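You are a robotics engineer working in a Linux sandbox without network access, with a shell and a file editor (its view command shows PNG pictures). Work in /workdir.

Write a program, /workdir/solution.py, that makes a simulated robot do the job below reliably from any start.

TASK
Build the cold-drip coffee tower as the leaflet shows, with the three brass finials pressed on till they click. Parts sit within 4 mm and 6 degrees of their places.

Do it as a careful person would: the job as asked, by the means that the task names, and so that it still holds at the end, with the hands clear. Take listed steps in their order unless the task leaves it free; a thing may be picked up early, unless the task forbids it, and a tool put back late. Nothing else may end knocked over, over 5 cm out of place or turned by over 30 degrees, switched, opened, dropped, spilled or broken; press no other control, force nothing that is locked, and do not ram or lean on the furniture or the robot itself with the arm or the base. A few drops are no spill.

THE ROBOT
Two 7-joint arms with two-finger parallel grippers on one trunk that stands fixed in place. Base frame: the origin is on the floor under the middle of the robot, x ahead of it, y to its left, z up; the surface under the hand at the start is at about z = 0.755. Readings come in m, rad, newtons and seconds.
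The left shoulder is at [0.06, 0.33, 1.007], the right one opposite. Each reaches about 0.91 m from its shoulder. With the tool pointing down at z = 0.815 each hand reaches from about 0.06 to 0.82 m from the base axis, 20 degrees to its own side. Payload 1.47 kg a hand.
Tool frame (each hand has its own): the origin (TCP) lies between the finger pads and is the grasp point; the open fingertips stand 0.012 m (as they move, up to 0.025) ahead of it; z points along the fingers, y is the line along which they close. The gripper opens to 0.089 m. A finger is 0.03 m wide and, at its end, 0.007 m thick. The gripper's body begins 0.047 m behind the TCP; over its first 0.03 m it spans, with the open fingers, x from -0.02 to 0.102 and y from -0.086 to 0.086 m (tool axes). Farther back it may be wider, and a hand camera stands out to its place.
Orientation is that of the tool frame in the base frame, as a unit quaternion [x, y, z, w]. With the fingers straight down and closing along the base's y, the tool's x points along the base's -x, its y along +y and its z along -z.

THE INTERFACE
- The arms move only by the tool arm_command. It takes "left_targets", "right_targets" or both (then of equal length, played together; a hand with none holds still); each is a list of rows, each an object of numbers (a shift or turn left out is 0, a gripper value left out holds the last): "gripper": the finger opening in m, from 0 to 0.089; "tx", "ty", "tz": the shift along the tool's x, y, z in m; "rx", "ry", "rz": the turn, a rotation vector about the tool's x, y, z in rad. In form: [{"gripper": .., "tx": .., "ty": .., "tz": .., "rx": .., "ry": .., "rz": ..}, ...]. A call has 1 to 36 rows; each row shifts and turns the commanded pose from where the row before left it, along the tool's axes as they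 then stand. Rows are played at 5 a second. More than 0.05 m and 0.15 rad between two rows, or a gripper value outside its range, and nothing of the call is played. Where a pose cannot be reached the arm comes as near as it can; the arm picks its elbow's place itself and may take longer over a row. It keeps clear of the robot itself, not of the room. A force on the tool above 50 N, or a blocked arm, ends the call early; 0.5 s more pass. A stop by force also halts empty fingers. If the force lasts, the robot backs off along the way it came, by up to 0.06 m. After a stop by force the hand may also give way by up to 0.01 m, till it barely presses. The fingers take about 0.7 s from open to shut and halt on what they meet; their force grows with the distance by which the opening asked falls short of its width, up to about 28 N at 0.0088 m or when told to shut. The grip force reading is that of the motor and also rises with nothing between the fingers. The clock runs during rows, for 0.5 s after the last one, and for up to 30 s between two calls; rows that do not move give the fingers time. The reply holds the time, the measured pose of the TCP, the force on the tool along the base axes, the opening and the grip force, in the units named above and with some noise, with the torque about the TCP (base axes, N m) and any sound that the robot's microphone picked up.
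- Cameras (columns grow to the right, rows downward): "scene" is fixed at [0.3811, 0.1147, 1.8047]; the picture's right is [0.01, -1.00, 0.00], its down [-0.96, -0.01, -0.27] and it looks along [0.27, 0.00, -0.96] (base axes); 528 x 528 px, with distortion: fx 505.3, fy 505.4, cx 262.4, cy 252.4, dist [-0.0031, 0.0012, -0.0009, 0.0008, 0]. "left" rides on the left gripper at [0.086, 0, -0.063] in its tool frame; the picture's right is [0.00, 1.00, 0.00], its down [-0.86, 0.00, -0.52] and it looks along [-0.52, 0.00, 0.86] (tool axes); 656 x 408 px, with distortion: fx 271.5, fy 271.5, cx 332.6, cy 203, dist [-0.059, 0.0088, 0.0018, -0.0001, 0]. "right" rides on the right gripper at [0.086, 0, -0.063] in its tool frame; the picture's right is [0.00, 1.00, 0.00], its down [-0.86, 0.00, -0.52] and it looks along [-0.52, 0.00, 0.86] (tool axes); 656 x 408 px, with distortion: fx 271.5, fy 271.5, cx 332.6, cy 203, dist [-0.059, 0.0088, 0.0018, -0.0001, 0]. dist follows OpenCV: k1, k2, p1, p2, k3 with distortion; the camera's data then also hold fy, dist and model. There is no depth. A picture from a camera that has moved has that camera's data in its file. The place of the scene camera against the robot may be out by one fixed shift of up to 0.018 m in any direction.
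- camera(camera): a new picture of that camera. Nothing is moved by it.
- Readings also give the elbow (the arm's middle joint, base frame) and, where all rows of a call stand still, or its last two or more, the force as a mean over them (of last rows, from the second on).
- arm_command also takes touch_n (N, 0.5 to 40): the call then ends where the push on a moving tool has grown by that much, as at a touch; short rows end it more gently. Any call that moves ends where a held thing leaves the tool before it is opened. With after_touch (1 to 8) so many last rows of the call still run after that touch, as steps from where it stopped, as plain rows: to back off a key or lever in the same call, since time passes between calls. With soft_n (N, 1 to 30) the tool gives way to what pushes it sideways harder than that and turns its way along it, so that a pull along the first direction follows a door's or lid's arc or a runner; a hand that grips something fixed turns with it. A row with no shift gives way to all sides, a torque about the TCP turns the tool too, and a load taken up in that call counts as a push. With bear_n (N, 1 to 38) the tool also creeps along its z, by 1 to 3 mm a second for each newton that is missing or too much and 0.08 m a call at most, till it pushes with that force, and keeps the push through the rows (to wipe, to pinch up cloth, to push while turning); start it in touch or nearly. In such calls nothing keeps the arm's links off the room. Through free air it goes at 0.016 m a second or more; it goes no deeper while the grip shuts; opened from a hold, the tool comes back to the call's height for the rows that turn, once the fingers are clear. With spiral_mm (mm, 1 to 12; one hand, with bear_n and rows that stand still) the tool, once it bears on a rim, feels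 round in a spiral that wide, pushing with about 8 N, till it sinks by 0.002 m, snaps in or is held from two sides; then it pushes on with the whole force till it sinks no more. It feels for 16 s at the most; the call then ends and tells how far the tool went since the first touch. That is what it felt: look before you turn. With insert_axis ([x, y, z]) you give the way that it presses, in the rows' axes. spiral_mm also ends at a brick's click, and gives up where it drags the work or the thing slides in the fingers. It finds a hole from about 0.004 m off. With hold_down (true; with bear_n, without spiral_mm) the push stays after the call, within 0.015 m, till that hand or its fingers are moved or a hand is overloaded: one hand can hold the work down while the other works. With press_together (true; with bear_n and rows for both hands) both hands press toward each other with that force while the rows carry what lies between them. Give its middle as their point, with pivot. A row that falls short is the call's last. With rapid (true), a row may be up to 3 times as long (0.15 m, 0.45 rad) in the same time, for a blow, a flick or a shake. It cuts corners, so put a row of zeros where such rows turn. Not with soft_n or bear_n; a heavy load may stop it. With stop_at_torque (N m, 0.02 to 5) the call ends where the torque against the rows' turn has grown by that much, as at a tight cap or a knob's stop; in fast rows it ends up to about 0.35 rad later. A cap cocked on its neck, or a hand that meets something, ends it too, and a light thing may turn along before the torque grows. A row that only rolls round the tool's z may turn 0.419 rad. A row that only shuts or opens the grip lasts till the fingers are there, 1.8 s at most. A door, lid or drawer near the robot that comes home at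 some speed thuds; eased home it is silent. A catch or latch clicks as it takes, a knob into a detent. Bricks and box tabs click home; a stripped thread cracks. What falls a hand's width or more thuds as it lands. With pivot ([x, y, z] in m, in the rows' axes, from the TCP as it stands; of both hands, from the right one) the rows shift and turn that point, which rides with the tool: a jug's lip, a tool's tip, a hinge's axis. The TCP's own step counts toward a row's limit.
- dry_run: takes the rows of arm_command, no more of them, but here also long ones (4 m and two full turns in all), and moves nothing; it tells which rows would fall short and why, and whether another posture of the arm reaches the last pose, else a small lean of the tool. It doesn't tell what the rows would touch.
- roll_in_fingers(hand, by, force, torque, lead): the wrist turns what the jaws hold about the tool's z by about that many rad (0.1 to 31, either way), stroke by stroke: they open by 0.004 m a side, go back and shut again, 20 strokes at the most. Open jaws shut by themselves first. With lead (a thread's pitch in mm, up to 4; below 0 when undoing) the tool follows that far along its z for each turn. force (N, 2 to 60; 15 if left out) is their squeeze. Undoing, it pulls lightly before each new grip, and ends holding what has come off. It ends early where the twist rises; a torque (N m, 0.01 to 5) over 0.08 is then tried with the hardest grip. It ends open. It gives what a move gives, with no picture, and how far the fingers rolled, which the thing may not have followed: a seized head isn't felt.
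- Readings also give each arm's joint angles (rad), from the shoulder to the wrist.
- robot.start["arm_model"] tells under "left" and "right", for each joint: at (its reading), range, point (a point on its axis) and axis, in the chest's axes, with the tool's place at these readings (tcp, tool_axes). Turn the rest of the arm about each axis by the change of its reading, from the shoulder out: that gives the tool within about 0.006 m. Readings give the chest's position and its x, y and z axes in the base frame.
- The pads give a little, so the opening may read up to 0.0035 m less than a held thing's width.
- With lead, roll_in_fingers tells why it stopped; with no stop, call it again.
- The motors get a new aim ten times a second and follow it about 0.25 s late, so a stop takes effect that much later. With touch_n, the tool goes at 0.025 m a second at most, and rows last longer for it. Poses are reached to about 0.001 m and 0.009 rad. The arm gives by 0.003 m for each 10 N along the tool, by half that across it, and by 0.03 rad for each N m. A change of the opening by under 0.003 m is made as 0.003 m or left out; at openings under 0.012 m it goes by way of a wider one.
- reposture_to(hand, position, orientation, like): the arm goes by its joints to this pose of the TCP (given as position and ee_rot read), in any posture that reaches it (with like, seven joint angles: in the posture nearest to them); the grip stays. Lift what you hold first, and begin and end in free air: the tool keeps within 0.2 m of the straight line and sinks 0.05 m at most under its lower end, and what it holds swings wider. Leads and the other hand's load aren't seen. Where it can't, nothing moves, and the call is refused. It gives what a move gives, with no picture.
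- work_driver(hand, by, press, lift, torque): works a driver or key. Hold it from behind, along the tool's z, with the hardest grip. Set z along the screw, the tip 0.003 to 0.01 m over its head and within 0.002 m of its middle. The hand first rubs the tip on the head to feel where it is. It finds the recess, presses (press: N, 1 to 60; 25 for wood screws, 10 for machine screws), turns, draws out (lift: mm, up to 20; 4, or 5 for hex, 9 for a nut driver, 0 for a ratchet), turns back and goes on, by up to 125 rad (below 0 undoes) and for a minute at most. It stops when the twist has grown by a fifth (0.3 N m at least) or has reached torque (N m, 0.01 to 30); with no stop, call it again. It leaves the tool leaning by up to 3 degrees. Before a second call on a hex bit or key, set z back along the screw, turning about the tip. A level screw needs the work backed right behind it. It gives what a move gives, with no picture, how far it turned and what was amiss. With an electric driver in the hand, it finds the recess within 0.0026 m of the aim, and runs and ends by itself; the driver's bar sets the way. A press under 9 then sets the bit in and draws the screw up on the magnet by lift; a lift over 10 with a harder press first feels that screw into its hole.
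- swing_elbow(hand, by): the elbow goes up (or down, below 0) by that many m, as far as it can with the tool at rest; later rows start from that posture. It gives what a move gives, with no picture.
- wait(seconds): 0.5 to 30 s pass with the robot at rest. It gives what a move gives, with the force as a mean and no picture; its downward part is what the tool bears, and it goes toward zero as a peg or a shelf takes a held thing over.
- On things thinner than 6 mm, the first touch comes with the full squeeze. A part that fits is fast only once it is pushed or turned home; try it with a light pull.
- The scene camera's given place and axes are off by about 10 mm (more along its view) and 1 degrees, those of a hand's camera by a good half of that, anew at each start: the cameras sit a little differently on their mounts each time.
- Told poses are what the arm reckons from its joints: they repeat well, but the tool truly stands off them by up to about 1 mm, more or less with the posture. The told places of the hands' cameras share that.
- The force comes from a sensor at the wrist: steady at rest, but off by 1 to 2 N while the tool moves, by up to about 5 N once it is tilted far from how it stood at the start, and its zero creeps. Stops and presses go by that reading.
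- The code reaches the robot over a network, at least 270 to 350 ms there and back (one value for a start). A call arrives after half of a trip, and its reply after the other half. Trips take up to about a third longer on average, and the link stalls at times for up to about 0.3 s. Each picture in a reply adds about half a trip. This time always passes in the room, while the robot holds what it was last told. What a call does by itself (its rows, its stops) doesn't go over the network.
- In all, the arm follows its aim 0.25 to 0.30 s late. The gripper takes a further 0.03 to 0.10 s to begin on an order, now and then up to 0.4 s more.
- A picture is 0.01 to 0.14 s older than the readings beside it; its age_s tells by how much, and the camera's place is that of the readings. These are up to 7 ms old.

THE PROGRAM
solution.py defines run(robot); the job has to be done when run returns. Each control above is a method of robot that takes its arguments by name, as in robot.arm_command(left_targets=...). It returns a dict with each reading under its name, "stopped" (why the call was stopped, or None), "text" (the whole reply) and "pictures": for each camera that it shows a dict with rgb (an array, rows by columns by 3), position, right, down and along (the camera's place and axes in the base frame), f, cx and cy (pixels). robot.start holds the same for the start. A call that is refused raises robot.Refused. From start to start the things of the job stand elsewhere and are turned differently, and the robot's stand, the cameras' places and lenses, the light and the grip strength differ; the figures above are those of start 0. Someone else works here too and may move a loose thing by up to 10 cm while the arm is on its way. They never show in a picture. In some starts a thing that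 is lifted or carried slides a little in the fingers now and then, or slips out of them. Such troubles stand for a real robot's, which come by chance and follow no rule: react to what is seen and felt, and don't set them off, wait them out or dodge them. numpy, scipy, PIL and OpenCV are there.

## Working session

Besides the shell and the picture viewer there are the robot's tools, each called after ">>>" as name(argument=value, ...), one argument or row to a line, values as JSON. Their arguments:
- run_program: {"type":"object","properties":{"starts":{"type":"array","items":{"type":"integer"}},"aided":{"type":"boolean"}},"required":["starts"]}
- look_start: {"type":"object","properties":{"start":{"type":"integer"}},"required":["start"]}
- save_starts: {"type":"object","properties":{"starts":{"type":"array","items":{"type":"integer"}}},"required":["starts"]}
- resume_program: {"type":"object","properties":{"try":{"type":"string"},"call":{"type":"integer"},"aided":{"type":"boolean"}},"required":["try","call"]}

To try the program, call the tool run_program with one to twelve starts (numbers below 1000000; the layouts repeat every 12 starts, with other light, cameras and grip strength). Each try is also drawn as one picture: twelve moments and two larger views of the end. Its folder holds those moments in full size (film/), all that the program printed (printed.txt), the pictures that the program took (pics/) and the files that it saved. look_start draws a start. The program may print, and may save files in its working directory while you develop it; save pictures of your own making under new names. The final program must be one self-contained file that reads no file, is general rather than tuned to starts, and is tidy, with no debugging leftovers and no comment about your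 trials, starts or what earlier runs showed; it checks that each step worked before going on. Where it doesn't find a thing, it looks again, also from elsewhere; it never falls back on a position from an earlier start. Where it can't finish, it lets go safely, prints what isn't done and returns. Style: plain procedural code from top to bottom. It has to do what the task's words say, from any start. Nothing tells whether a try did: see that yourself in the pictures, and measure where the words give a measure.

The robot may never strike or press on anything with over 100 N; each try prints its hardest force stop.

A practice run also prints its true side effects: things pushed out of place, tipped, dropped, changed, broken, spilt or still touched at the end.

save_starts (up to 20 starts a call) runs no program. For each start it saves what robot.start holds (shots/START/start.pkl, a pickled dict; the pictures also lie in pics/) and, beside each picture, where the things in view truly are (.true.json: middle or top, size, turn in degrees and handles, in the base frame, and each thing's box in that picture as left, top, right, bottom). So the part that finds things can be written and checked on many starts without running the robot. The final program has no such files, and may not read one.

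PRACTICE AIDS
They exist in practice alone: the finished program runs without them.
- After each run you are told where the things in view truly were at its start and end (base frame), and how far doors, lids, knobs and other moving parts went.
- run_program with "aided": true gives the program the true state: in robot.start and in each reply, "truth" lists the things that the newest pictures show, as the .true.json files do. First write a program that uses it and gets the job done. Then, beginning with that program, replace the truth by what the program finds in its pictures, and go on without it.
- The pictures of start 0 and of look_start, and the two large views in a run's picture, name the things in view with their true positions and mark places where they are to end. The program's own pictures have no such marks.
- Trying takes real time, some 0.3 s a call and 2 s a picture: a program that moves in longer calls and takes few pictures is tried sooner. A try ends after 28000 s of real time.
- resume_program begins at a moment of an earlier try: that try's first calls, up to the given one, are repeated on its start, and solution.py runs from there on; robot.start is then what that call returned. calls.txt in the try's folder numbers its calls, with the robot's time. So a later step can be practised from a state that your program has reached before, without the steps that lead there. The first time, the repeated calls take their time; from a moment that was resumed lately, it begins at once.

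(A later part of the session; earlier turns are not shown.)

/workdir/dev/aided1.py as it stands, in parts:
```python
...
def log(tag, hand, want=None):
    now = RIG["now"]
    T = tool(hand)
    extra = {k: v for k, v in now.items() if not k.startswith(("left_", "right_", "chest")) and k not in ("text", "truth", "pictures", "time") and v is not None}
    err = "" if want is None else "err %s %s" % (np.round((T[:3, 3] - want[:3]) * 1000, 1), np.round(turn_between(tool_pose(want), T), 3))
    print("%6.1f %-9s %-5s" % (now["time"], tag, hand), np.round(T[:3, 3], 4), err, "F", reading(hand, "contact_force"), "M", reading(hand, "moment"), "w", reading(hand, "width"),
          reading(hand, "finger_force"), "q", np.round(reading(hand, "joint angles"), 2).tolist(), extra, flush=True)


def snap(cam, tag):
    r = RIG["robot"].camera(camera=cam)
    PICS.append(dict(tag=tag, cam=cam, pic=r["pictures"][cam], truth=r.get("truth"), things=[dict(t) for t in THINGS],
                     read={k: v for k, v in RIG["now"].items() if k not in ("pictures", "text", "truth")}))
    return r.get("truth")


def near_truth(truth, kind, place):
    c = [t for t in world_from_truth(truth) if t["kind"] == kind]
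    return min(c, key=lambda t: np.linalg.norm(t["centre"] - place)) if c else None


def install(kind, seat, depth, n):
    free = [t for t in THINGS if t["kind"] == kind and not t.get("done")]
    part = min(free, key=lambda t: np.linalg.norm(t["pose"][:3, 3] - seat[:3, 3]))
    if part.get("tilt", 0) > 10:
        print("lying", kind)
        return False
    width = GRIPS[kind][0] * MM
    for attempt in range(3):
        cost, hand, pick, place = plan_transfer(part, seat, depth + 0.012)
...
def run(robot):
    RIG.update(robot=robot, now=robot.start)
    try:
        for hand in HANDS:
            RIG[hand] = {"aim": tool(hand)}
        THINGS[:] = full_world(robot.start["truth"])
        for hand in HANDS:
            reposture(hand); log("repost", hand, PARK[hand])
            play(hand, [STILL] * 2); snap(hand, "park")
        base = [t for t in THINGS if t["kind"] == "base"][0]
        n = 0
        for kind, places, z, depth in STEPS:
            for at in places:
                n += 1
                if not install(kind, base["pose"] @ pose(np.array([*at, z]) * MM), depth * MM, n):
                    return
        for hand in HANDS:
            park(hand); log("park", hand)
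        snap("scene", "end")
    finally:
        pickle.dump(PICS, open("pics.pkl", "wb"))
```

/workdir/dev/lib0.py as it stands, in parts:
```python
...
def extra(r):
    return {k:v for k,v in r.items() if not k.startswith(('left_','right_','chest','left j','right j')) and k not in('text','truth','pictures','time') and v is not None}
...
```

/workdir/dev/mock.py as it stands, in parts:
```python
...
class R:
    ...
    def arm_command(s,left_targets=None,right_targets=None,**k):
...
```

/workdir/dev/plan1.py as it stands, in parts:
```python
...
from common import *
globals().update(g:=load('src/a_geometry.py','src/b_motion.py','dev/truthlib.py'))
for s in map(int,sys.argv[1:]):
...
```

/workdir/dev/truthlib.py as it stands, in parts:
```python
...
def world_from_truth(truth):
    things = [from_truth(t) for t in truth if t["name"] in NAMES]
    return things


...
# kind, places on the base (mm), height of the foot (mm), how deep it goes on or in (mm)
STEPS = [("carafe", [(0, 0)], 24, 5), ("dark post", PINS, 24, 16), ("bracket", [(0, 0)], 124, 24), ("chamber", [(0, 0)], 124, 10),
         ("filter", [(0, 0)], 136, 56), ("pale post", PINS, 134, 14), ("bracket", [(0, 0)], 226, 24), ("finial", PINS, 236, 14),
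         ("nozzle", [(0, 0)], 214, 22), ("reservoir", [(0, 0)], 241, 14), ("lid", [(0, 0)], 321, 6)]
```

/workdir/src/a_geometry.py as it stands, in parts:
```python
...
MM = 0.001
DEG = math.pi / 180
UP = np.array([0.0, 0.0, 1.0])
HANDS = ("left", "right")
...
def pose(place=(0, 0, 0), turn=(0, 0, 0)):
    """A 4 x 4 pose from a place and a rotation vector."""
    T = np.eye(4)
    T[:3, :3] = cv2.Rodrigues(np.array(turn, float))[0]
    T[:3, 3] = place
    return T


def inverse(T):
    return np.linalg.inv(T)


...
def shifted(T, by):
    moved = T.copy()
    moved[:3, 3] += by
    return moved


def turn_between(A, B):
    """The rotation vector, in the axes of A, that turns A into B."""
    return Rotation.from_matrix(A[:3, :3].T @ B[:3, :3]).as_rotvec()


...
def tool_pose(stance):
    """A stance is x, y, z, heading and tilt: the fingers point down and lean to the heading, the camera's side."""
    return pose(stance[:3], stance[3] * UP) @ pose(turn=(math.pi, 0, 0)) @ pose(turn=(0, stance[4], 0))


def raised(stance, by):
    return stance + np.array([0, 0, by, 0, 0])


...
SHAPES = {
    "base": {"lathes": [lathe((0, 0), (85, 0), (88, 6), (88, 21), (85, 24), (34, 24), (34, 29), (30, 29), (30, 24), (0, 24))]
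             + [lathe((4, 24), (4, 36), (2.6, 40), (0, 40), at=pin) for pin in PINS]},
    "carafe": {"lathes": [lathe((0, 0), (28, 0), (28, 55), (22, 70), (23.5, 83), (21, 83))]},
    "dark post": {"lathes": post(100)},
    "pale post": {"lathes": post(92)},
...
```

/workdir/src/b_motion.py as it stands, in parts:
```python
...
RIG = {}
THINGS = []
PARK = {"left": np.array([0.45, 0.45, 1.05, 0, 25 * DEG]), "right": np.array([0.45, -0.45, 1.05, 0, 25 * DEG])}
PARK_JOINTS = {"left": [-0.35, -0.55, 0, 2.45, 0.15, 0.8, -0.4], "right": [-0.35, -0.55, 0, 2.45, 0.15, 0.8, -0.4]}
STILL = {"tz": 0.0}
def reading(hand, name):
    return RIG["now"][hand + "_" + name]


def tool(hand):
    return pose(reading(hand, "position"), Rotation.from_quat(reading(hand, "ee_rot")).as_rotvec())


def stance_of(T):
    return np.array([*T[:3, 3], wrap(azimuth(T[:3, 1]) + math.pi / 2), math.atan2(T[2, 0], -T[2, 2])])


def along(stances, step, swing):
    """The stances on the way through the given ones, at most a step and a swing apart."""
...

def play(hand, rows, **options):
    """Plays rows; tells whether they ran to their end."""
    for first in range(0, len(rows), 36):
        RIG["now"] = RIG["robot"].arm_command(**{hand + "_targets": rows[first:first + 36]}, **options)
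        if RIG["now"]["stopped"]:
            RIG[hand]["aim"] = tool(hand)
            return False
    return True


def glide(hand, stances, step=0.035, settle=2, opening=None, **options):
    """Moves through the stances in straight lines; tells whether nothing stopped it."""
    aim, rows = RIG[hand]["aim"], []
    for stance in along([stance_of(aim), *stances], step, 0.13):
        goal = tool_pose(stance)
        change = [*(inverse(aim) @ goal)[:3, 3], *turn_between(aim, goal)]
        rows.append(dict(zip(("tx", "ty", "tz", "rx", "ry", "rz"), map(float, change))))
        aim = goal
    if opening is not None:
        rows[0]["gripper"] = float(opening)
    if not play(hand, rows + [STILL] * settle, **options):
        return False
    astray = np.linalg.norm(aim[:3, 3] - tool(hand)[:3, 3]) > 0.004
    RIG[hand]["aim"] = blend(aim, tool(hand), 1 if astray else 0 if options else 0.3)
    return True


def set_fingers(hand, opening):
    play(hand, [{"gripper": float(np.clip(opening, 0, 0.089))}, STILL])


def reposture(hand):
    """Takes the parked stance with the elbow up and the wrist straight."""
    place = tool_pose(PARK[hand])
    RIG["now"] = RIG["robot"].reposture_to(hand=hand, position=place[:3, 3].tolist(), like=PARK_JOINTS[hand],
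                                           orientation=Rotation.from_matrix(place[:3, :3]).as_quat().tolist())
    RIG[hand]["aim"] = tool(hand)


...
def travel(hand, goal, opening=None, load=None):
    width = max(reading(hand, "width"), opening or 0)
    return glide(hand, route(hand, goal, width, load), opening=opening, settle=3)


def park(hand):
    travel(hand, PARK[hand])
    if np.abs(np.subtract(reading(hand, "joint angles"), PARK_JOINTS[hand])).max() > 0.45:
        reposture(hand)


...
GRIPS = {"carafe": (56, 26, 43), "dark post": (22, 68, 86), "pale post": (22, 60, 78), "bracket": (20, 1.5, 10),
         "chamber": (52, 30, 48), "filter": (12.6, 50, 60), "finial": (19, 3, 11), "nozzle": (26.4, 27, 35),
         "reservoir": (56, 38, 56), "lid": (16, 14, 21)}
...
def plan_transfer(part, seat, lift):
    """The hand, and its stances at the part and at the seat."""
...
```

View /workdir/v/a.png

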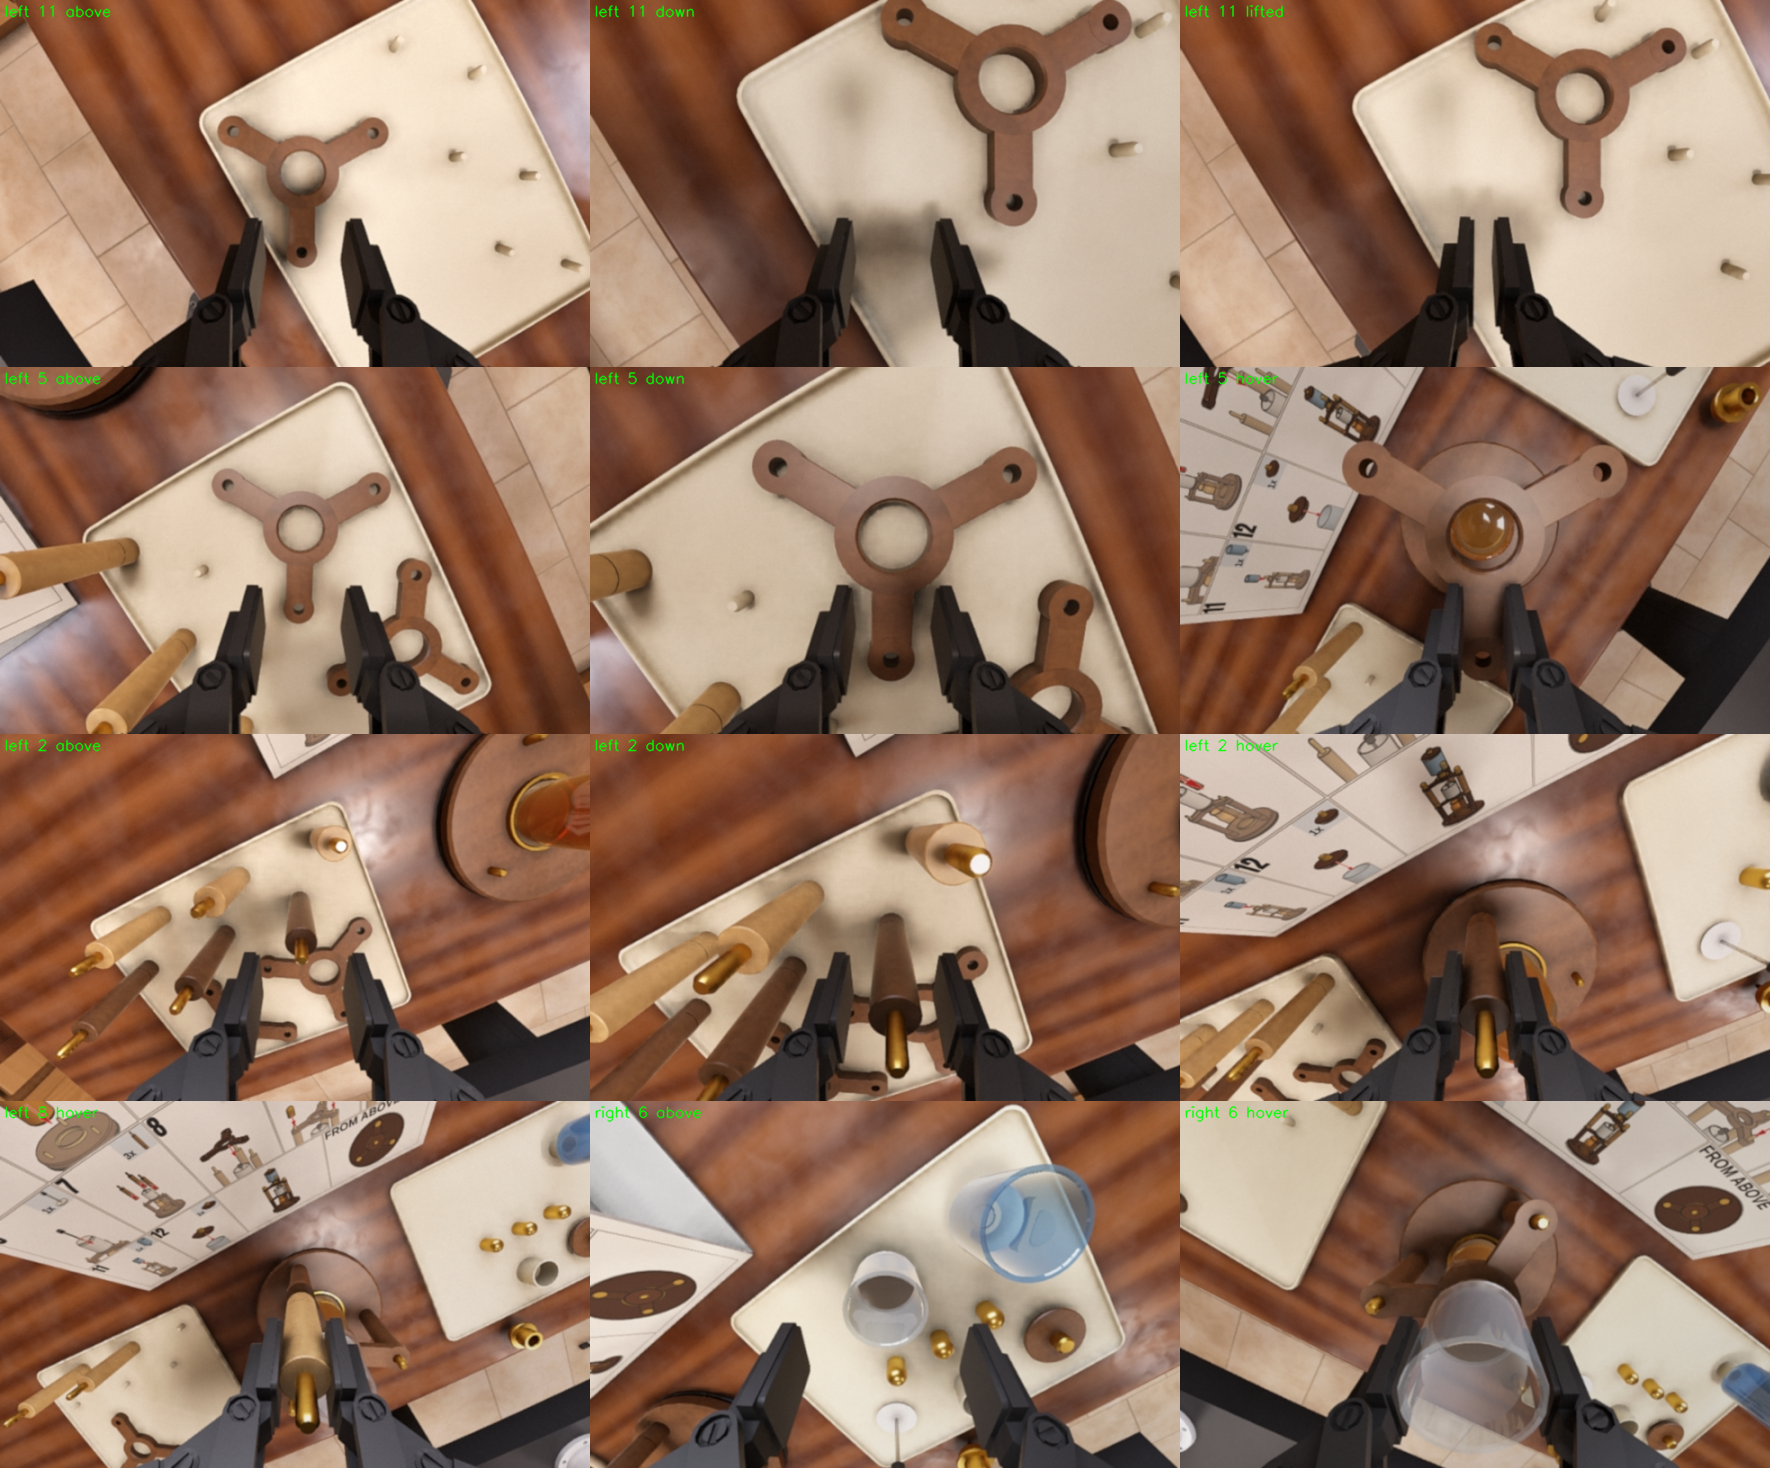

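```bash
cd /workdir; python - <<'E'
s=open('src/b_motion.py').read()
a=s.index('def play('); b=s.index('def set_fingers')
s=s[:a]+'''def play(hand, rows, **options):
    """Plays rows; tells whether they ran to their end."""
    for first in range(0, len(rows), 36):
        RIG["now"] = RIG["robot"].arm_command(**{hand + "_targets": rows[first:first + 36]}, **options)
        if RIG["now"]["stopped"]:
            return False
    return True


def glide(hand, stances, step=0.035, settle=2, opening=None, **options):
    """Moves through the stances in straight lines; tells whether nothing stopped it."""
    aim, rows = RIG[hand]["aim"], []
    corners = [stance_of(aim), *stances]
    for stance in along(corners, step, 0.13):
        goal = tool_pose(stance)
        change = [*(inverse(aim) @ goal)[:3, 3], *turn_between(aim, goal)]
        rows.append(dict(zip(("tx", "ty", "tz", "rx", "ry", "rz"), map(float, change))))
        aim = goal
    if opening is not None:
        rows[0]["gripper"] = float(opening)
    finished = play(hand, rows + [STILL] * settle, **options)
    reached = tool(hand)
    if not finished:
        way = np.array([corners[0], *along(corners, 0.0003, 0.003)])
        aim = tool_pose(way[np.linalg.norm((way - stance_of(reached)) * (1, 1, 1, 0.1, 0.1), axis=1).argmin()])
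    # Rows add to the commanded pose, which the readings show only to within the arm's dead band.
    off, askew = reached[:3, 3] - aim[:3, 3], np.linalg.norm(turn_between(aim, reached))
    if np.linalg.norm(off) > 0.004 or askew > 0.03:
        aim = reached
    elif finished:
        aim = aim @ pose(turn=turn_between(aim, reached) * max(0, 1 - 0.011 / max(askew, 1e-6)))
        aim = shifted(aim, 0.25 * off)
    RIG[hand]["aim"] = aim
    return finished


'''+s[b:]
s=s.replace('''    RIG[hand]["aim"] = tool(hand)


# ---------------------------------------------------------------- planning''','''    RIG[hand]["aim"] = place


# ---------------------------------------------------------------- planning''')
s=s.replace('''PARK_JOINTS = {"left": [-0.35, -0.55, 0, 2.45, 0.15, 0.8, -0.4], "right": [-0.35, -0.55, 0, 2.45, 0.15, 0.8, -0.4]}''','''PARK_JOINTS = [-0.33, -0.55, 0, 2.45, 0.17, 0.83, -0.45]''').replace("PARK_JOINTS[hand]","PARK_JOINTS")
open('src/b_motion.py','w').write(s)
s=open('dev/truthlib.py').read()
s=s.replace('("chamber", [(0, 0)], 124, 10)','("chamber", [(0, 0)], 122, 12)').replace('("filter", [(0, 0)], 136, 56)','("filter", [(0, 0)], 138, 52)')
open('dev/truthlib.py','w').write(s)
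s=open('dev/aided1.py').read()
s=s.replace('''if not k.startswith(("left_", "right_", "chest")) and''','''if not k.startswith(("left_", "right_", "chest", "left j", "right j", "stopped in")) and''')
s=s.replace('''    err = "" if want''','''    extra = {k: str(v)[:18] if "as much as was asked" in str(v) else v for k, v in extra.items()}
    err = "" if want''')
a=s.index('def install'); b=s.index('def run')
s=s[:a]+'''def moved(part, truth):
    kind = part["kind"]
    others = [t for t in THINGS if t["kind"] == kind and t is not part]
    c = [t for t in world_from_truth(truth) if t["kind"] == kind and all(np.linalg.norm(t["pose"][:3, 3] - o["pose"][:3, 3]) > 0.006 for o in others)]
    if not c:
        print("   no truth")
        return kind != "finial"
    t = min(c, key=lambda t: np.linalg.norm(t["pose"][:3, 3] - part["pose"][:3, 3]))
    d = np.linalg.norm(t["pose"][:3, 3] - part["pose"][:3, 3])
    if d > 0.003:
        print("   MOVED", t["centre"], t["tilt"], d)
        part["pose"], part["tilt"] = t["pose"], t["tilt"]
        return True
    return False


def tell(truth, kind, seat):
    t = near_truth(truth, kind, seat[:3, 3] + UP * SHAPES[kind]["height"] / 2)
    print("   truth", t and (np.round(1000 * (t["pose"][:3, 3] - seat[:3, 3]), 1), t["tilt"]))
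    return t


def install(kind, seat, depth, n):
    free = [t for t in THINGS if t["kind"] == kind and not t.get("done")]
    part = min(free, key=lambda t: np.linalg.norm(t["pose"][:3, 3] - seat[:3, 3]))
    width = GRIPS[kind][0] * MM
    for attempt in range(5):
        if part.get("tilt", 0) > 10:
            print("lying", kind)
            return False
        cost, hand, pick, place = plan_transfer(part, seat, depth + 0.012)
        print("==", n, kind, hand, "cost %.2f tilt %.0f headings %.0f %.0f" % (cost, pick[4] / DEG, pick[3] / DEG, place[3] / DEG), np.round(part["pose"][:3, 3], 4), np.round(seat[:3, 3], 4))
        other = HANDS[hand == "left"]
        if np.linalg.norm(tool(other)[:3, 3] - PARK[other][:3]) > 0.02:
            park(other); log("park", other, PARK[other])
        travel(hand, raised(pick, 0.07), opening=width + 0.02); log("above", hand, raised(pick, 0.07))
        if moved(part, snap(hand, "%d above" % n)):
            moved(part, snap("scene", "%d moved" % n))
            continue
        glide(hand, [pick], step=0.005, touch_n=6); log("down", hand, pick)
        if moved(part, snap(hand, "%d down" % n)):
            glide(hand, [raised(pick, 0.1)])
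            moved(part, snap(hand, "%d moved" % n))
            continue
        set_fingers(hand, max(0, width - 0.01)); log("shut", hand, pick)
        part["grip"] = inverse(tool(hand)) @ part["pose"]
        if kind == "bracket":
            part["grip"] = inverse(tool_pose(place)) @ seat
        glide(hand, [raised(pick, 0.025)], step=0.009); log("lifted", hand)
        truth = snap(hand, "%d lifted" % n)
        tell(truth, kind, part["pose"])
        hover = raised(place, depth + 0.012)
        if reading(hand, "width") > width - 0.004:
            travel(hand, hover, load=part); log("hover", hand, hover)
            truth = snap(hand, "%d hover" % n)
            t = tell(truth, kind, seat)
        if reading(hand, "width") > width - 0.004:
            break
        print("LOST", RIG["now"]["text"])
        glide(hand, [raised(stance_of(tool(hand)), 0.05)], opening=0.089)
        moved(part, snap(hand, "%d lost" % n))
        park(hand)
        moved(part, snap(hand, "%d lost" % n))
        moved(part, snap("scene", "%d lost" % n))
    else:
        return False
    off = t["pose"][:3, 3] - seat[:3, 3] - UP * (depth + 0.012) if t else np.zeros(3)
    if 0.0025 < np.linalg.norm(off) < 0.025:
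        print("SLID", off, t["tilt"])
        place = place - np.r_[off, 0, 0]
        glide(hand, [raised(place, depth + 0.012)]); snap(hand, "%d slid" % n)
    glide(hand, [raised(place, -0.005)], step=0.003, settle=0, touch_n=4); log("touch", hand, place)
    tell(snap(hand, "%d touch" % n), kind, seat)
    if kind == "finial":
        for k in range(14):
            ok = glide(hand, [raised(stance_of(RIG[hand]["aim"]), -0.0015)], step=0.002, settle=1, rapid=False); log("press", hand, place)
            RIG[hand]["aim"] = tool_pose(stance_of(RIG[hand]["aim"]))
            if not ok or reading(hand, "contact_force")[2] > 38 or "click" in RIG["now"]["text"]:
                print(RIG["now"]["text"])
                break
        tell(snap(hand, "%d pressed" % n), kind, seat)
        glide(hand, [raised(stance_of(tool(hand)), 0.0005)]); log("eased", hand, place)
    set_fingers(hand, width + 0.009); log("open", hand, place)
    part["pose"], part["done"] = seat, True
    up = raised(stance_of(RIG[hand]["aim"]), SHAPES[kind]["height"] - GRIPS[kind][1] * MM + 0.02)
    glide(hand, [up], step=0.015); log("up", hand, up)
    tell(snap(hand, "%d after" % n), kind, seat)
    return True


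'''+s[b:]
s=s.replace('''            play(hand, [STILL] * 2); snap(hand, "park")
''','''            play(hand, [STILL] * 2); snap(hand, "park")
        snap("scene", "scene")
        for hand, side in (("left", 1), ("right", -1)):
            for k, (x, y, z, h, t) in enumerate([(0.6, 0.36, 1.0, 45, 15), (0.6, 0.2, 1.0, -70, 15), (0.58, 0.06, 0.95, -25, 20)]):
                st = np.array([x, y * side, z, h * DEG * side, t * DEG])
                travel(hand, st); log("survey", hand, st); snap(hand, "survey%d" % k)
            park(hand); log("park", hand, PARK[hand])
''')
open('dev/aided1.py','w').write(s)
s=open('src/b_motion.py').read()
s=s.replace('''    if np.linalg.norm(off) > 0.004 or askew > 0.03:
        aim = reached
    elif finished:''','''    if np.linalg.norm(reading(hand, "contact_force")) > 5 and finished:
        pass
    elif np.linalg.norm(off) > 0.004 or askew > 0.03:
        aim = reached
    elif finished:''')
open('src/b_motion.py','w').write(s)
E
sed -i 's/, rapid=False//' dev/aided1.py
cat src/a_geometry.py src/b_motion.py dev/truthlib.py dev/aided1.py > solution.py; python dev/mock.py 0 | cut -c1-110 | tail -5
```

```text
 499.6 up        right [0.6724 0.0889 1.1465] err [-0.  0.  0.] [-0.  0. -0.] F [0.0, 0.0, 0.0] M [0.0, 0.0, 0
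   truth (array([-104., -388., -316.]), 0)
 501.2 park      left  [0.45 0.45 1.05]  F [0.0, 0.0, 0.0] M [0.0, 0.0, 0.0] w 0.048 0.0 q [-0.33, -0.55, 0.0,
 506.6 park      right [ 0.45 -0.45  1.05]  F [0.0, 0.0, 0.0] M [0.0, 0.0, 0.0] w 0.034 0.0 q [-0.33, -0.55, 0
63.817944049835205
```

```bash
cd /workdir; ls runs; grep -c survey solution.py
```

```text
002_start1
003_start2
004_start2
005_start2
1
```

>>> run_program(
  starts=[0,1,4,5],
  aided=true,
)

```text
start 0: the program ran to its end; ended at 674 s after 321 calls; force stops 0; side effects: none; picture: runs/006_start0/film.png
truly, at the start (base frame, m): tower base middle [0.677, 0.092, 0.775], turned -93.0 degrees; dark post middle [0.684, 0.523, 0.822], turned -89.0 degrees; pale post middle [0.735, 0.472, 0.818], turned -89.0 degrees; dark post middle [0.687, 0.418, 0.822], turned -89.0 degrees; pale post middle [0.737, 0.374, 0.818], turned -89.0 degrees; dark post middle [0.689, 0.328, 0.822], turned -89.0 degrees; pale post middle [0.739, 0.284, 0.818], turned -89.0 degrees; tower bracket middle [0.584, 0.466, 0.765], turned -89.0 degrees; tower bracket middle [0.611, 0.349, 0.765], turned -29.0 degrees; amber carafe middle [0.713, -0.115, 0.801], turned -92.0 degrees; coffee chamber middle [0.71, -0.205, 0.794], turned -92.0 degrees; ceramic filter middle [0.578, -0.116, 0.793], turned -92.0 degrees; drip nozzle middle [0.779, -0.202, 0.775], turned -89.0 degrees; water reservoir middle [0.708, -0.295, 0.803], turned -92.0 degrees; reservoir lid middle [0.573, -0.296, 0.773], turned -92.0 degrees; brass finial middle [0.634, -0.158, 0.773], turned -92.0 degrees
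truly, at the end (base frame, m): tower base middle [0.677, 0.092, 0.775], turned -93.0 degrees; dark post middle [0.642, 0.038, 0.841], turned -113.0 degrees; pale post middle [0.642, 0.038, 0.947], turned -108.0 degrees; dark post middle [0.648, 0.15, 0.841], turned -134.0 degrees; pale post middle [0.648, 0.149, 0.947], turned -109.0 degrees; dark post middle [0.741, 0.088, 0.841], turned -77.0 degrees; pale post middle [0.741, 0.088, 0.947], turned -144.0 degrees; tower bracket middle [0.693, 0.091, 0.986], turned -93.0 degrees; tower bracket middle [0.669, 0.106, 0.884], turned 27.0 degrees; amber carafe middle [0.677, 0.091, 0.82], turned -18.0 degrees; coffee chamber middle [0.677, 0.091, 0.911], turned -38.0 degrees; ceramic filter middle [0.676, 0.091, 0.926], turned -50.0 degrees; drip nozzle middle [0.677, 0.091, 0.989], turned -35.0 degrees; water reservoir middle [0.677, 0.091, 1.039], turned -11.0 degrees; reservoir lid middle [0.677, 0.092, 1.088], turned -1.0 degrees; brass finial middle [0.741, 0.088, 1.004], turned -99.0 degrees
   right [0.6728 0.0884 1.0619] err [ 0.6 -0.3  1.6] [-0.003 -0.003  0.004] F [0.2, -0.1, 1.2] M [-0.05, 0.12, 0.02] w 0.0649 0.0 q [-0.11, 0.78, 1.12, 1.3, -0.96, 0.89, 0.47] {}
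 623.2 up        right [0.6728 0.0887 1.1296] err [ 0.5 -0.  -0.2] [-0.003 -0.003  0.004] F [0.1, -0.1, 1.2] M [-0.04, 0.11, 0.0] w 0.0649 0.1 q [-0.02, 0.76, 1.13, 1.1, -0.89, 1.05, 0.38] {}
   truth (array([ 0., -1.,  0.]), 0)
== 17 lid right cost 0.72 tilt 42 headings -56 34 [ 0.573 -0.296  0.76 ] [0.677 0.092 1.076]
 631.9 above     right [ 0.5685 -0.2917  0.8736] err [-1.4 -0.3  1.1] [-0.009  0.003 -0.005] F [0.6, -0.8, 1.5] M [0.21, 0.15, -0.01] w 0.0356 0.0 q [-0.68, 0.39, 1.08, 2.18, -1.31, 1.11, 2.18] {}
 637.0 down      right [ 0.5693 -0.2922  0.8037] err [-0.6 -0.8  1.2] [-0.01   0.003 -0.003] F [0.4, -0.8, 1.4] M [0.21, 0.13, 0.01] w 0.0356 0.1 q [-0.55, 0.56, 0.93, 2.17, -1.49, 1.13, 2.34] {}
 639.3 shut      right [ 0.5693 -0.2925  0.804 ] err [-0.6 -1.1  1.5] [-0.005 -0.002 -0.002] F [0.5, -0.1, 2.3] M [0.25, 0.11, 0.02] w 0.0161 25.5 q [-0.56, 0.56, 0.93, 2.18, -1.49, 1.12, 2.34] {}
 641.2 lifted    right [ 0.569  -0.2922  0.8285]  F [0.3, -0.7, 1.0] M [0.18, 0.1, 0.01] w 0.0161 25.9 q [-0.6, 0.51, 0.99, 2.18, -1.44, 1.12, 2.28] {}
   truth (array([-1.,  0., 24.]), 0)
 651.8 hover     right [0.6732 0.0889 1.1353] err [ 0.8  0.  -1.2] [-0.004 -0.004 -0.002] F [0.1, 0.2, 1.0] M [-0.09, 0.11, -0.01] w 0.0161 25.8 q [-0.13, 0.73, 1.19, 1.25, -0.97, 0.9, 0.45] {}
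   truth (array([ 0., -1., 15.]), 0)
SLID [ 0.    -0.001 -0.003] 0
 657.0 touch     right [0.6731 0.0898 1.1184] err [ 0.7 -0.1 -3.1] [-0.004 -0.    -0.002] F [0.0, -0.2, 4.3] M [-0.09, 0.16, -0.01] w 0.0161 25.5 q [-0.14, 0.73, 1.17, 1.3, -0.98, 0.85, 0.48] {}
   truth (array([ 0.,  0., -1.]), 0)
 659.0 open      right [0.6732 0.09   1.1159] err [ 0.8  0.1 -5.6] [-0.002 -0.004  0.002] F [0.1, 0.3, 1.5] M [-0.12, 0.14, -0.01] w 0.0249 0.1 q [-0.15, 0.73, 1.17, 1.3, -0.98, 0.85, 0.48] {}
 661.0 up        right [0.673  0.0901 1.1491] err [ 0.4  0.3 -0.9] [-0.002 -0.004  0.002] F [0.1, 0.0, 1.1] M [-0.07, 0.1, 0.0] w 0.0249 0.0 q [-0.1, 0.72, 1.18, 1.2, -0.94, 0.92, 0.43] {}
   truth (array([ 0.,  0., -1.]), 0)
 663.3 park      left  [0.4487 0.4496 1.0482]  F [0.5, -0.3, 0.2] M [0.0, 0.07, 0.01] w 0.0279 0.0 q [-0.04, -0.57, -0.28, 2.46, -0.03, 0.83, -0.29] {}
 673.6 park      right [ 0.45   -0.4501  1.05  ]  F [-0.1, -0.1, 0.9] M [0.01, 0.05, 0.01] w 0.0244 0.1 q [-0.34, -0.55, -0.02, 2.46, 0.18, 0.83, -0.45] {}

start 1: the program ran to its end; ended at 643 s after 321 calls; force stops 0; side effects: none; picture: runs/006_start1/film.png
truly, at the start (base frame, m): tower base middle [0.677, -0.034, 0.775], turned -97.0 degrees; dark post middle [0.679, 0.369, 0.822], turned -87.0 degrees; pale post middle [0.731, 0.319, 0.818], turned -87.0 degrees; dark post middle [0.685, 0.264, 0.822], turned -87.0 degrees; pale post middle [0.736, 0.222, 0.818], turned -87.0 degrees; dark post middle [0.69, 0.174, 0.822], turned -87.0 degrees; pale post middle [0.742, 0.132, 0.818], turned -87.0 degrees; tower bracket middle [0.58, 0.309, 0.765], turned -87.0 degrees; tower bracket middle [0.611, 0.192, 0.765], turned -27.0 degrees; amber carafe middle [0.71, -0.25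, 0.801], turned -90.0 degrees; coffee chamber middle [0.71, -0.34, 0.794], turned -90.0 degrees; ceramic filter middle [0.575, -0.255, 0.793], turned -90.0 degrees; drip nozzle middle [0.657, -0.498, 0.775], turned -119.0 degrees; water reservoir middle [0.71, -0.43, 0.803], turned -90.0 degrees; reservoir lid middle [0.575, -0.435, 0.773], turned -90.0 degrees; brass finial middle [0.632, -0.295, 0.773], turned -90.0 degrees
truly, at the end (base frame, m): tower base middle [0.677, -0.034, 0.775], turned -97.0 degrees; dark post middle [0.638, -0.086, 0.841], turned -67.0 degrees; pale post middle [0.639, -0.086, 0.947], turned -81.0 degrees; dark post middle [0.652, 0.025, 0.841], turned -118.0 degrees; pale post middle [0.652, 0.025, 0.947], turned -126.0 degrees; dark post middle [0.741, -0.042, 0.841], turned -142.0 degrees; pale post middle [0.741, -0.042, 0.947], turned -159.0 degrees; tower bracket middle [0.693, -0.036, 0.986], turned -97.0 degrees; tower bracket middle [0.671, -0.02, 0.884], turned 23.0 degrees; amber carafe middle [0.677, -0.034, 0.82], turned -32.0 degrees; coffee chamber middle [0.677, -0.035, 0.911], turned -23.0 degrees; ceramic filter middle [0.678, -0.036, 0.926], turned 18.0 degrees; drip nozzle middle [0.677, -0.035, 0.989], turned -127.0 degrees; water reservoir middle [0.677, -0.035, 1.039], turned -5.0 degrees; reservoir lid middle [0.677, -0.036, 1.088], turned 7.0 degrees; brass finial middle [0.741, -0.042, 1.005], turned -132.0 degrees
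[ 0.6745 -0.036   1.0585] err [ 0.6 -0.5 -1.2] [ 0.004  0.003 -0.002] F [-0.2, -0.1, 0.1] M [0.05, -0.01, -0.02] w 0.0656 0.0 q [0.64, 0.4, -0.25, 1.42, 0.13, 0.91, -0.08] {}
 599.0 up        right [ 0.6742 -0.0367  1.1222] err [ 0.1 -1.1 -1.4] [ 0.004  0.003 -0.002] F [-0.3, -0.2, 0.2] M [0.06, -0.01, -0.02] w 0.0656 0.1 q [0.62, 0.42, -0.25, 1.21, 0.13, 1.1, -0.07] {}
   truth (array([-1., -1.,  0.]), 0)
== 17 lid right cost 0.25 tilt 30 headings -72 26 [ 0.575 -0.435  0.76 ] [ 0.677 -0.034  1.076]
 607.4 above     right [ 0.5755 -0.433   0.8709] err [ 1.4 -0.7 -2. ] [ 0.005 -0.    -0.006] F [-0.1, 0.0, -0.1] M [-0.01, 0.04, 0.06] w 0.0356 0.0 q [0.52, 0.26, -0.6, 2.17, -0.59, 0.64, 1.65] {}
 611.9 down      right [ 0.5756 -0.4321  0.8013] err [ 1.5  0.2 -1.6] [ 0.005 -0.    -0.006] F [-0.3, -0.1, 0.0] M [-0.02, 0.03, 0.07] w 0.0356 0.1 q [0.49, 0.43, -0.59, 2.19, -0.59, 0.47, 1.72] {}
 614.0 shut      right [ 0.5756 -0.4321  0.8014] err [ 1.5  0.2 -1.5] [ 0.005 -0.    -0.006] F [0.0, -0.1, -0.1] M [-0.03, 0.05, 0.06] w 0.016 26.7 q [0.49, 0.43, -0.59, 2.19, -0.59, 0.47, 1.72] {}
 615.8 lifted    right [ 0.5751 -0.4324  0.8265]  F [-0.2, -0.1, -0.5] M [-0.02, 0.04, 0.06] w 0.016 26.7 q [0.5, 0.36, -0.6, 2.19, -0.59, 0.53, 1.7] {}
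   truth (array([ 1.,  0., 25.]), 0)
 626.7 hover     right [ 0.6733 -0.0362  1.1368] err [-1.1 -1.  -0.1] [ 0.005  0.003 -0.001] F [0.0, -0.2, 0.0] M [0.05, 0.03, -0.02] w 0.016 26.1 q [0.67, 0.33, -0.28, 1.35, 0.13, 0.95, -0.08] {}
   truth (array([-1., -1., 19.]), 1)
 629.6 touch     right [ 0.6741 -0.0369  1.1159] err [-0.3 -1.7 -3. ] [ 0.006  0.003 -0.002] F [-0.2, -0.4, 3.0] M [-0.06, 0.03, -0.04] w 0.016 26.8 q [0.67, 0.32, -0.28, 1.42, 0.13, 0.89, -0.08] {}
   truth (array([-1., -2., -1.]), 0)
 631.5 open      right [ 0.6742 -0.0361  1.1155] err [-0.2 -0.9 -3.4] [ 0.003  0.004 -0.003] F [-0.2, -0.2, 2.9] M [0.04, 0.03, -0.01] w 0.0244 0.0 q [0.67, 0.32, -0.28, 1.42, 0.13, 0.88, -0.08] {}
 633.3 up        right [ 0.6739 -0.0362  1.1466] err [-0.5 -0.6 -0.8] [ 0.005  0.004 -0.003] F [0.0, -0.2, 0.1] M [0.06, 0.02, -0.02] w 0.0244 0.0 q [0.66, 0.34, -0.28, 1.31, 0.13, 0.98, -0.07] {}
   truth (array([ 0., -2., -1.]), 0)
 635.4 park      left  [0.4501 0.4498 1.0501]  F [0.3, 0.2, 0.5] M [-0.02, 0.09, -0.01] w 0.0288 0.1 q [-0.34, -0.56, -0.02, 2.46, 0.18, 0.83, -0.45] {}
 642.0 park      right [ 0.4501 -0.4497  1.0501]  F [-0.1, -0.3, 0.0] M [0.06, 0.01, 0.02] w 0.0244 0.0 q [-0.34, -0.56, -0.02, 2.46, 0.18, 0.83, -0.46] {}

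start 4: the program ran to its end; ended at 667 s after 325 calls; force stops 0; side effects: none; picture: runs/006_start4/film.png
truly, at the start (base frame, m): tower base middle [0.625, 0.049, 0.775], turned -86.0 degrees; dark post middle [0.646, 0.465, 0.822], turned -93.0 degrees; pale post middle [0.692, 0.41, 0.818], turned -93.0 degrees; dark post middle [0.641, 0.36, 0.822], turned -93.0 degrees; pale post middle [0.688, 0.313, 0.818], turned -93.0 degrees; dark post middle [0.636, 0.27, 0.822], turned -93.0 degrees; pale post middle [0.683, 0.223, 0.818], turned -93.0 degrees; tower bracket middle [0.542, 0.416, 0.765], turned -93.0 degrees; tower bracket middle [0.56, 0.297, 0.765], turned -33.0 degrees; amber carafe middle [0.66, -0.15, 0.801], turned -90.0 degrees; coffee chamber middle [0.66, -0.24, 0.794], turned -90.0 degrees; ceramic filter middle [0.525, -0.155, 0.793], turned -90.0 degrees; drip nozzle middle [0.752, -0.282, 0.775], turned -50.0 degrees; water reservoir middle [0.66, -0.33, 0.803], turned -90.0 degrees; reservoir lid middle [0.525, -0.335, 0.773], turned -90.0 degrees; brass finial middle [0.582, -0.195, 0.773], turned -90.0 degrees
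truly, at the end (base frame, m): tower base middle [0.625, 0.049, 0.775], turned -86.0 degrees; dark post middle [0.597, -0.009, 0.841], turned 172.0 degrees; pale post middle [0.597, -0.009, 0.947], turned -133.0 degrees; dark post middle [0.588, 0.103, 0.841], turned -124.0 degrees; pale post middle [0.589, 0.103, 0.947], turned -114.0 degrees; dark post middle [0.689, 0.054, 0.841], turned -91.0 degrees; pale post middle [0.689, 0.054, 0.947], turned -147.0 degrees; tower bracket middle [0.618, 0.035, 0.986], turned 154.0 degrees; tower bracket middle [0.615, 0.063, 0.884], turned 34.0 degrees; amber carafe middle [0.626, 0.049, 0.82], turned -113.0 degrees; coffee chamber middle [0.625, 0.05, 0.911], turned -12.0 degrees; ceramic filter middle [0.626, 0.05, 0.926], turned -47.0 degrees; drip nozzle middle [0.626, 0.05, 0.989], turned -50.0 degrees; water reservoir middle [0.626, 0.049, 1.039], turned -9.0 degrees; reservoir lid middle [0.627, 0.049, 1.088], turned 4.0 degrees; brass finial middle [0.689, 0.053, 1.005], turned -134.0 degrees
[ 2.,  0., -1.]), 1)
 618.0 open      right [0.6238 0.0473 1.059 ] err [ 1.6  0.2 -0.7] [0.004 0.002 0.004] F [0.2, 0.0, 0.3] M [0.01, 0.03, 0.02] w 0.0648 0.1 q [0.99, 0.42, -0.51, 1.43, 0.28, 0.93, -0.15] {}
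 620.3 up        right [0.6235 0.0473 1.1267] err [ 1.3  0.2 -0.5] [0.004 0.002 0.003] F [0.4, 0.2, 0.3] M [-0.02, 0.05, 0.01] w 0.0653 0.0 q [0.94, 0.44, -0.5, 1.2, 0.26, 1.13, -0.13] {}
   truth (array([1., 1., 0.]), 0)
== 17 lid right cost 0.31 tilt 30 headings -61 34 [ 0.525 -0.335  0.76 ] [0.625 0.049 1.076]
 629.4 above     right [ 0.5236 -0.3325  0.8723] err [-0.   0.  -0.6] [0.001 0.    0.004] F [0.2, -0.1, 0.2] M [0.04, 0.02, 0.0] w 0.036 0.0 q [0.74, 0.05, -0.59, 2.37, -0.77, 0.69, 1.81] {}
 634.1 down      right [ 0.5234 -0.3322  0.8032] err [-0.2  0.3  0.3] [0.001 0.    0.004] F [0.2, 0.1, 0.5] M [0.02, 0.03, -0.01] w 0.036 0.1 q [0.8, 0.26, -0.68, 2.4, -0.78, 0.47, 1.9] {}
 636.4 shut      right [ 0.5234 -0.3322  0.8033] err [-0.2  0.3  0.4] [0.001 0.    0.004] F [0.3, 0.1, 0.3] M [0.02, 0.03, -0.01] w 0.0155 24.0 q [0.8, 0.26, -0.68, 2.4, -0.78, 0.47, 1.9] {}
 638.3 lifted    right [ 0.5238 -0.3323  0.8276]  F [0.3, 0.0, -0.1] M [0.03, 0.02, 0.0] w 0.0155 23.2 q [0.81, 0.18, -0.68, 2.39, -0.78, 0.55, 1.87] {}
   truth (array([ 0.,  0., 24.]), 0)
 649.1 hover     right [0.624  0.0471 1.1363] err [ 1.4 -0.3 -0.6] [-0.005  0.002  0.004] F [0.2, 0.1, 0.0] M [-0.01, 0.03, 0.02] w 0.0155 23.5 q [0.94, 0.34, -0.44, 1.35, 0.19, 0.96, -0.1] {}
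   truth (array([ 2.,  0., 17.]), 0)
 652.5 touch     right [0.624  0.0468 1.1179] err [ 1.4 -0.6 -1. ] [-0.001  0.005  0.004] F [0.1, 0.2, 0.6] M [0.01, -0.03, 0.0] w 0.0155 23.9 q [0.94, 0.33, -0.44, 1.42, 0.19, 0.89, -0.1] {'stopped': 'stopped in row 8 ('}
   truth (array([ 2.,  0., -1.]), 0)
 654.5 open      right [0.6241 0.0469 1.118 ] err [ 1.5 -0.5 -0.9] [-0.003 -0.004  0.004] F [0.1, 0.1, 0.3] M [0.0, 0.02, 0.01] w 0.0248 0.2 q [0.94, 0.34, -0.44, 1.41, 0.19, 0.91, -0.1] {}
 656.5 up        right [0.624  0.0471 1.1502] err [ 1.3 -0.3 -0.9] [-0.003 -0.004  0.004] F [0.1, 0.2, 0.2] M [-0.01, 0.01, 0.01] w 0.0248 0.0 q [0.92, 0.35, -0.43, 1.29, 0.19, 1.01, -0.1] {}
   truth (array([ 2.,  0., -1.]), 0)
 658.7 park      left  [0.4498 0.4496 1.0517]  F [0.4, -0.8, -0.2] M [0.14, 0.09, 0.01] w 0.0288 0.1 q [-0.63, -0.57, 0.23, 2.44, 0.37, 0.88, -0.6] {}
 666.5 park      right [ 0.4501 -0.4493  1.05  ]  F [0.2, 0.3, 0.4] M [-0.02, 0.04, 0.0] w 0.0248 0.1 q [-0.33, -0.55, -0.02, 2.46, 0.18, 0.83, -0.45] {}

start 5: the program ran to its end; ended at 633 s after 322 calls; force stops 0; side effects: none; picture: runs/006_start5/film.png
truly, at the start (base frame, m): tower base middle [0.605, -0.023, 0.775], turned -95.0 degrees; dark post middle [0.64, 0.414, 0.822], turned -94.0 degrees; pale post middle [0.686, 0.359, 0.818], turned -94.0 degrees; dark post middle [0.634, 0.309, 0.822], turned -94.0 degrees; pale post middle [0.68, 0.261, 0.818], turned -94.0 degrees; dark post middle [0.628, 0.22, 0.822], turned -94.0 degrees; pale post middle [0.674, 0.172, 0.818], turned -94.0 degrees; tower bracket middle [0.536, 0.367, 0.765], turned -94.0 degrees; tower bracket middle [0.552, 0.247, 0.765], turned -34.0 degrees; amber carafe middle [0.66, -0.2, 0.801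], turned -90.0 degrees; coffee chamber middle [0.66, -0.29, 0.794], turned -90.0 degrees; ceramic filter middle [0.525, -0.205, 0.793], turned -90.0 degrees; drip nozzle middle [0.433, -0.358, 0.775], turned 149.0 degrees; water reservoir middle [0.66, -0.38, 0.803], turned -90.0 degrees; reservoir lid middle [0.525, -0.385, 0.773], turned -90.0 degrees; brass finial middle [0.582, -0.245, 0.773], turned -90.0 degrees
truly, at the end (base frame, m): tower base middle [0.605, -0.023, 0.775], turned -95.0 degrees; dark post middle [0.568, -0.075, 0.841], turned -101.0 degrees; pale post middle [0.568, -0.075, 0.947], turned -136.0 degrees; dark post middle [0.578, 0.036, 0.841], turned -131.0 degrees; pale post middle [0.578, 0.036, 0.947], turned -117.0 degrees; dark post middle [0.669, -0.028, 0.841], turned -153.0 degrees; pale post middle [0.669, -0.028, 0.947], turned -59.0 degrees; tower bracket middle [0.621, -0.024, 0.986], turned -95.0 degrees; tower bracket middle [0.598, -0.008, 0.884], turned 25.0 degrees; amber carafe middle [0.606, -0.023, 0.82], turned -122.0 degrees; coffee chamber middle [0.604, -0.023, 0.911], turned -24.0 degrees; ceramic filter middle [0.603, -0.022, 0.926], turned -66.0 degrees; drip nozzle middle [0.605, -0.023, 0.989], turned 112.0 degrees; water reservoir middle [0.605, -0.023, 1.039], turned -26.0 degrees; reservoir lid middle [0.605, -0.024, 1.088], turned 6.0 degrees; brass finial middle [0.669, -0.028, 1.005], turned -145.0 degrees
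 0.6045 -0.0237  1.057 ] err [ 0.6 -0.1 -1. ] [ 0.003  0.002 -0.001] F [-0.5, 0.3, -0.5] M [-0.01, -0.07, -0.02] w 0.0653 0.1 q [0.64, 0.35, -0.16, 1.4, 0.06, 1.19, -0.04] {}
 589.3 up        right [ 0.6039 -0.0242  1.1256] err [-0.  -0.6  0.5] [ 0.003  0.002 -0.001] F [-0.3, 0.1, -0.7] M [0.0, -0.04, -0.01] w 0.0653 0.0 q [0.61, 0.39, -0.15, 1.14, 0.07, 1.4, -0.04] {}
   truth (array([0., 0., 0.]), 0)
== 17 lid right cost 0.21 tilt 24 headings -67 29 [ 0.525 -0.385  0.76 ] [ 0.605 -0.023  1.076]
 597.9 above     right [ 0.5239 -0.3833  0.8719] err [-0.3 -0.2 -0.7] [ 0.002 -0.001  0.003] F [-0.2, 0.4, -0.6] M [-0.09, -0.03, 0.01] w 0.036 0.0 q [0.23, 0.05, -0.22, 2.34, -0.62, 0.68, 1.66] {}
 602.3 down      right [ 0.5242 -0.3837  0.8024] err [ 0.  -0.6 -0.2] [ 0.002 -0.001  0.003] F [-0.2, 0.6, -0.6] M [-0.11, -0.03, 0.01] w 0.0364 0.1 q [0.3, 0.22, -0.32, 2.37, -0.71, 0.49, 1.78] {}
 604.3 shut      right [ 0.5242 -0.3837  0.8025] err [ 0.  -0.6 -0.1] [ 0.002 -0.001  0.003] F [-0.1, 0.7, -0.5] M [-0.12, -0.02, 0.01] w 0.0156 22.4 q [0.3, 0.22, -0.32, 2.37, -0.71, 0.49, 1.78] {}
 606.1 lifted    right [ 0.525  -0.3832  0.8271]  F [0.1, 0.5, -1.0] M [-0.09, 0.0, -0.03] w 0.0156 23.1 q [0.3, 0.16, -0.31, 2.36, -0.67, 0.55, 1.73] {}
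   truth (array([ 0.,  0., 24.]), 0)
 617.0 hover     right [ 0.6029 -0.025   1.1366] err [-0.3 -1.  -0. ] [-0.003  0.003  0.002] F [-0.4, 0.0, -0.8] M [0.03, -0.08, -0.02] w 0.0156 22.8 q [0.52, 0.18, -0.01, 1.48, 0.0, 1.05, -0.0] {}
   truth (array([-1., -1., 18.]), 0)
 619.8 touch     right [ 0.6035 -0.0248  1.1171] err [ 0.3 -0.8 -1.5] [-0.001  0.006  0.002] F [-0.4, 0.1, 3.0] M [-0.03, 0.0, -0.02] w 0.0156 22.8 q [0.52, 0.17, -0.01, 1.55, 0.0, 0.99, -0.0] {}
   truth (array([ 0., -1., -1.]), 0)
 621.7 open      right [ 0.6035 -0.0247  1.1159] err [ 0.3 -0.7 -2.7] [-0.001 -0.003  0.002] F [-0.3, -0.1, 2.3] M [0.01, -0.05, -0.02] w 0.0245 0.1 q [0.52, 0.18, -0.01, 1.54, 0.0, 1.0, -0.0] {}
 623.5 up        right [ 0.6035 -0.0246  1.1465] err [ 0.2 -0.4 -1. ] [-0.     0.002  0.002] F [-0.3, 0.3, -0.7] M [-0.02, -0.06, -0.04] w 0.0248 0.0 q [0.52, 0.19, -0.01, 1.44, 0.0, 1.09, 0.0] {}
   truth (array([ 0., -1., -1.]), 0)
 625.5 park      left  [0.451  0.4503 1.0481]  F [-0.4, -0.1, 0.9] M [0.01, -0.01, -0.03] w 0.0287 0.1 q [-0.15, -0.56, -0.18, 2.46, 0.07, 0.82, -0.37] {}
 632.0 park      right [ 0.4499 -0.4501  1.0499]  F [-0.4, 0.3, -0.6] M [-0.03, -0.07, -0.02] w 0.0248 0.1 q [-0.34, -0.55, -0.02, 2.46, 0.18, 0.83, -0.45] {}
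```

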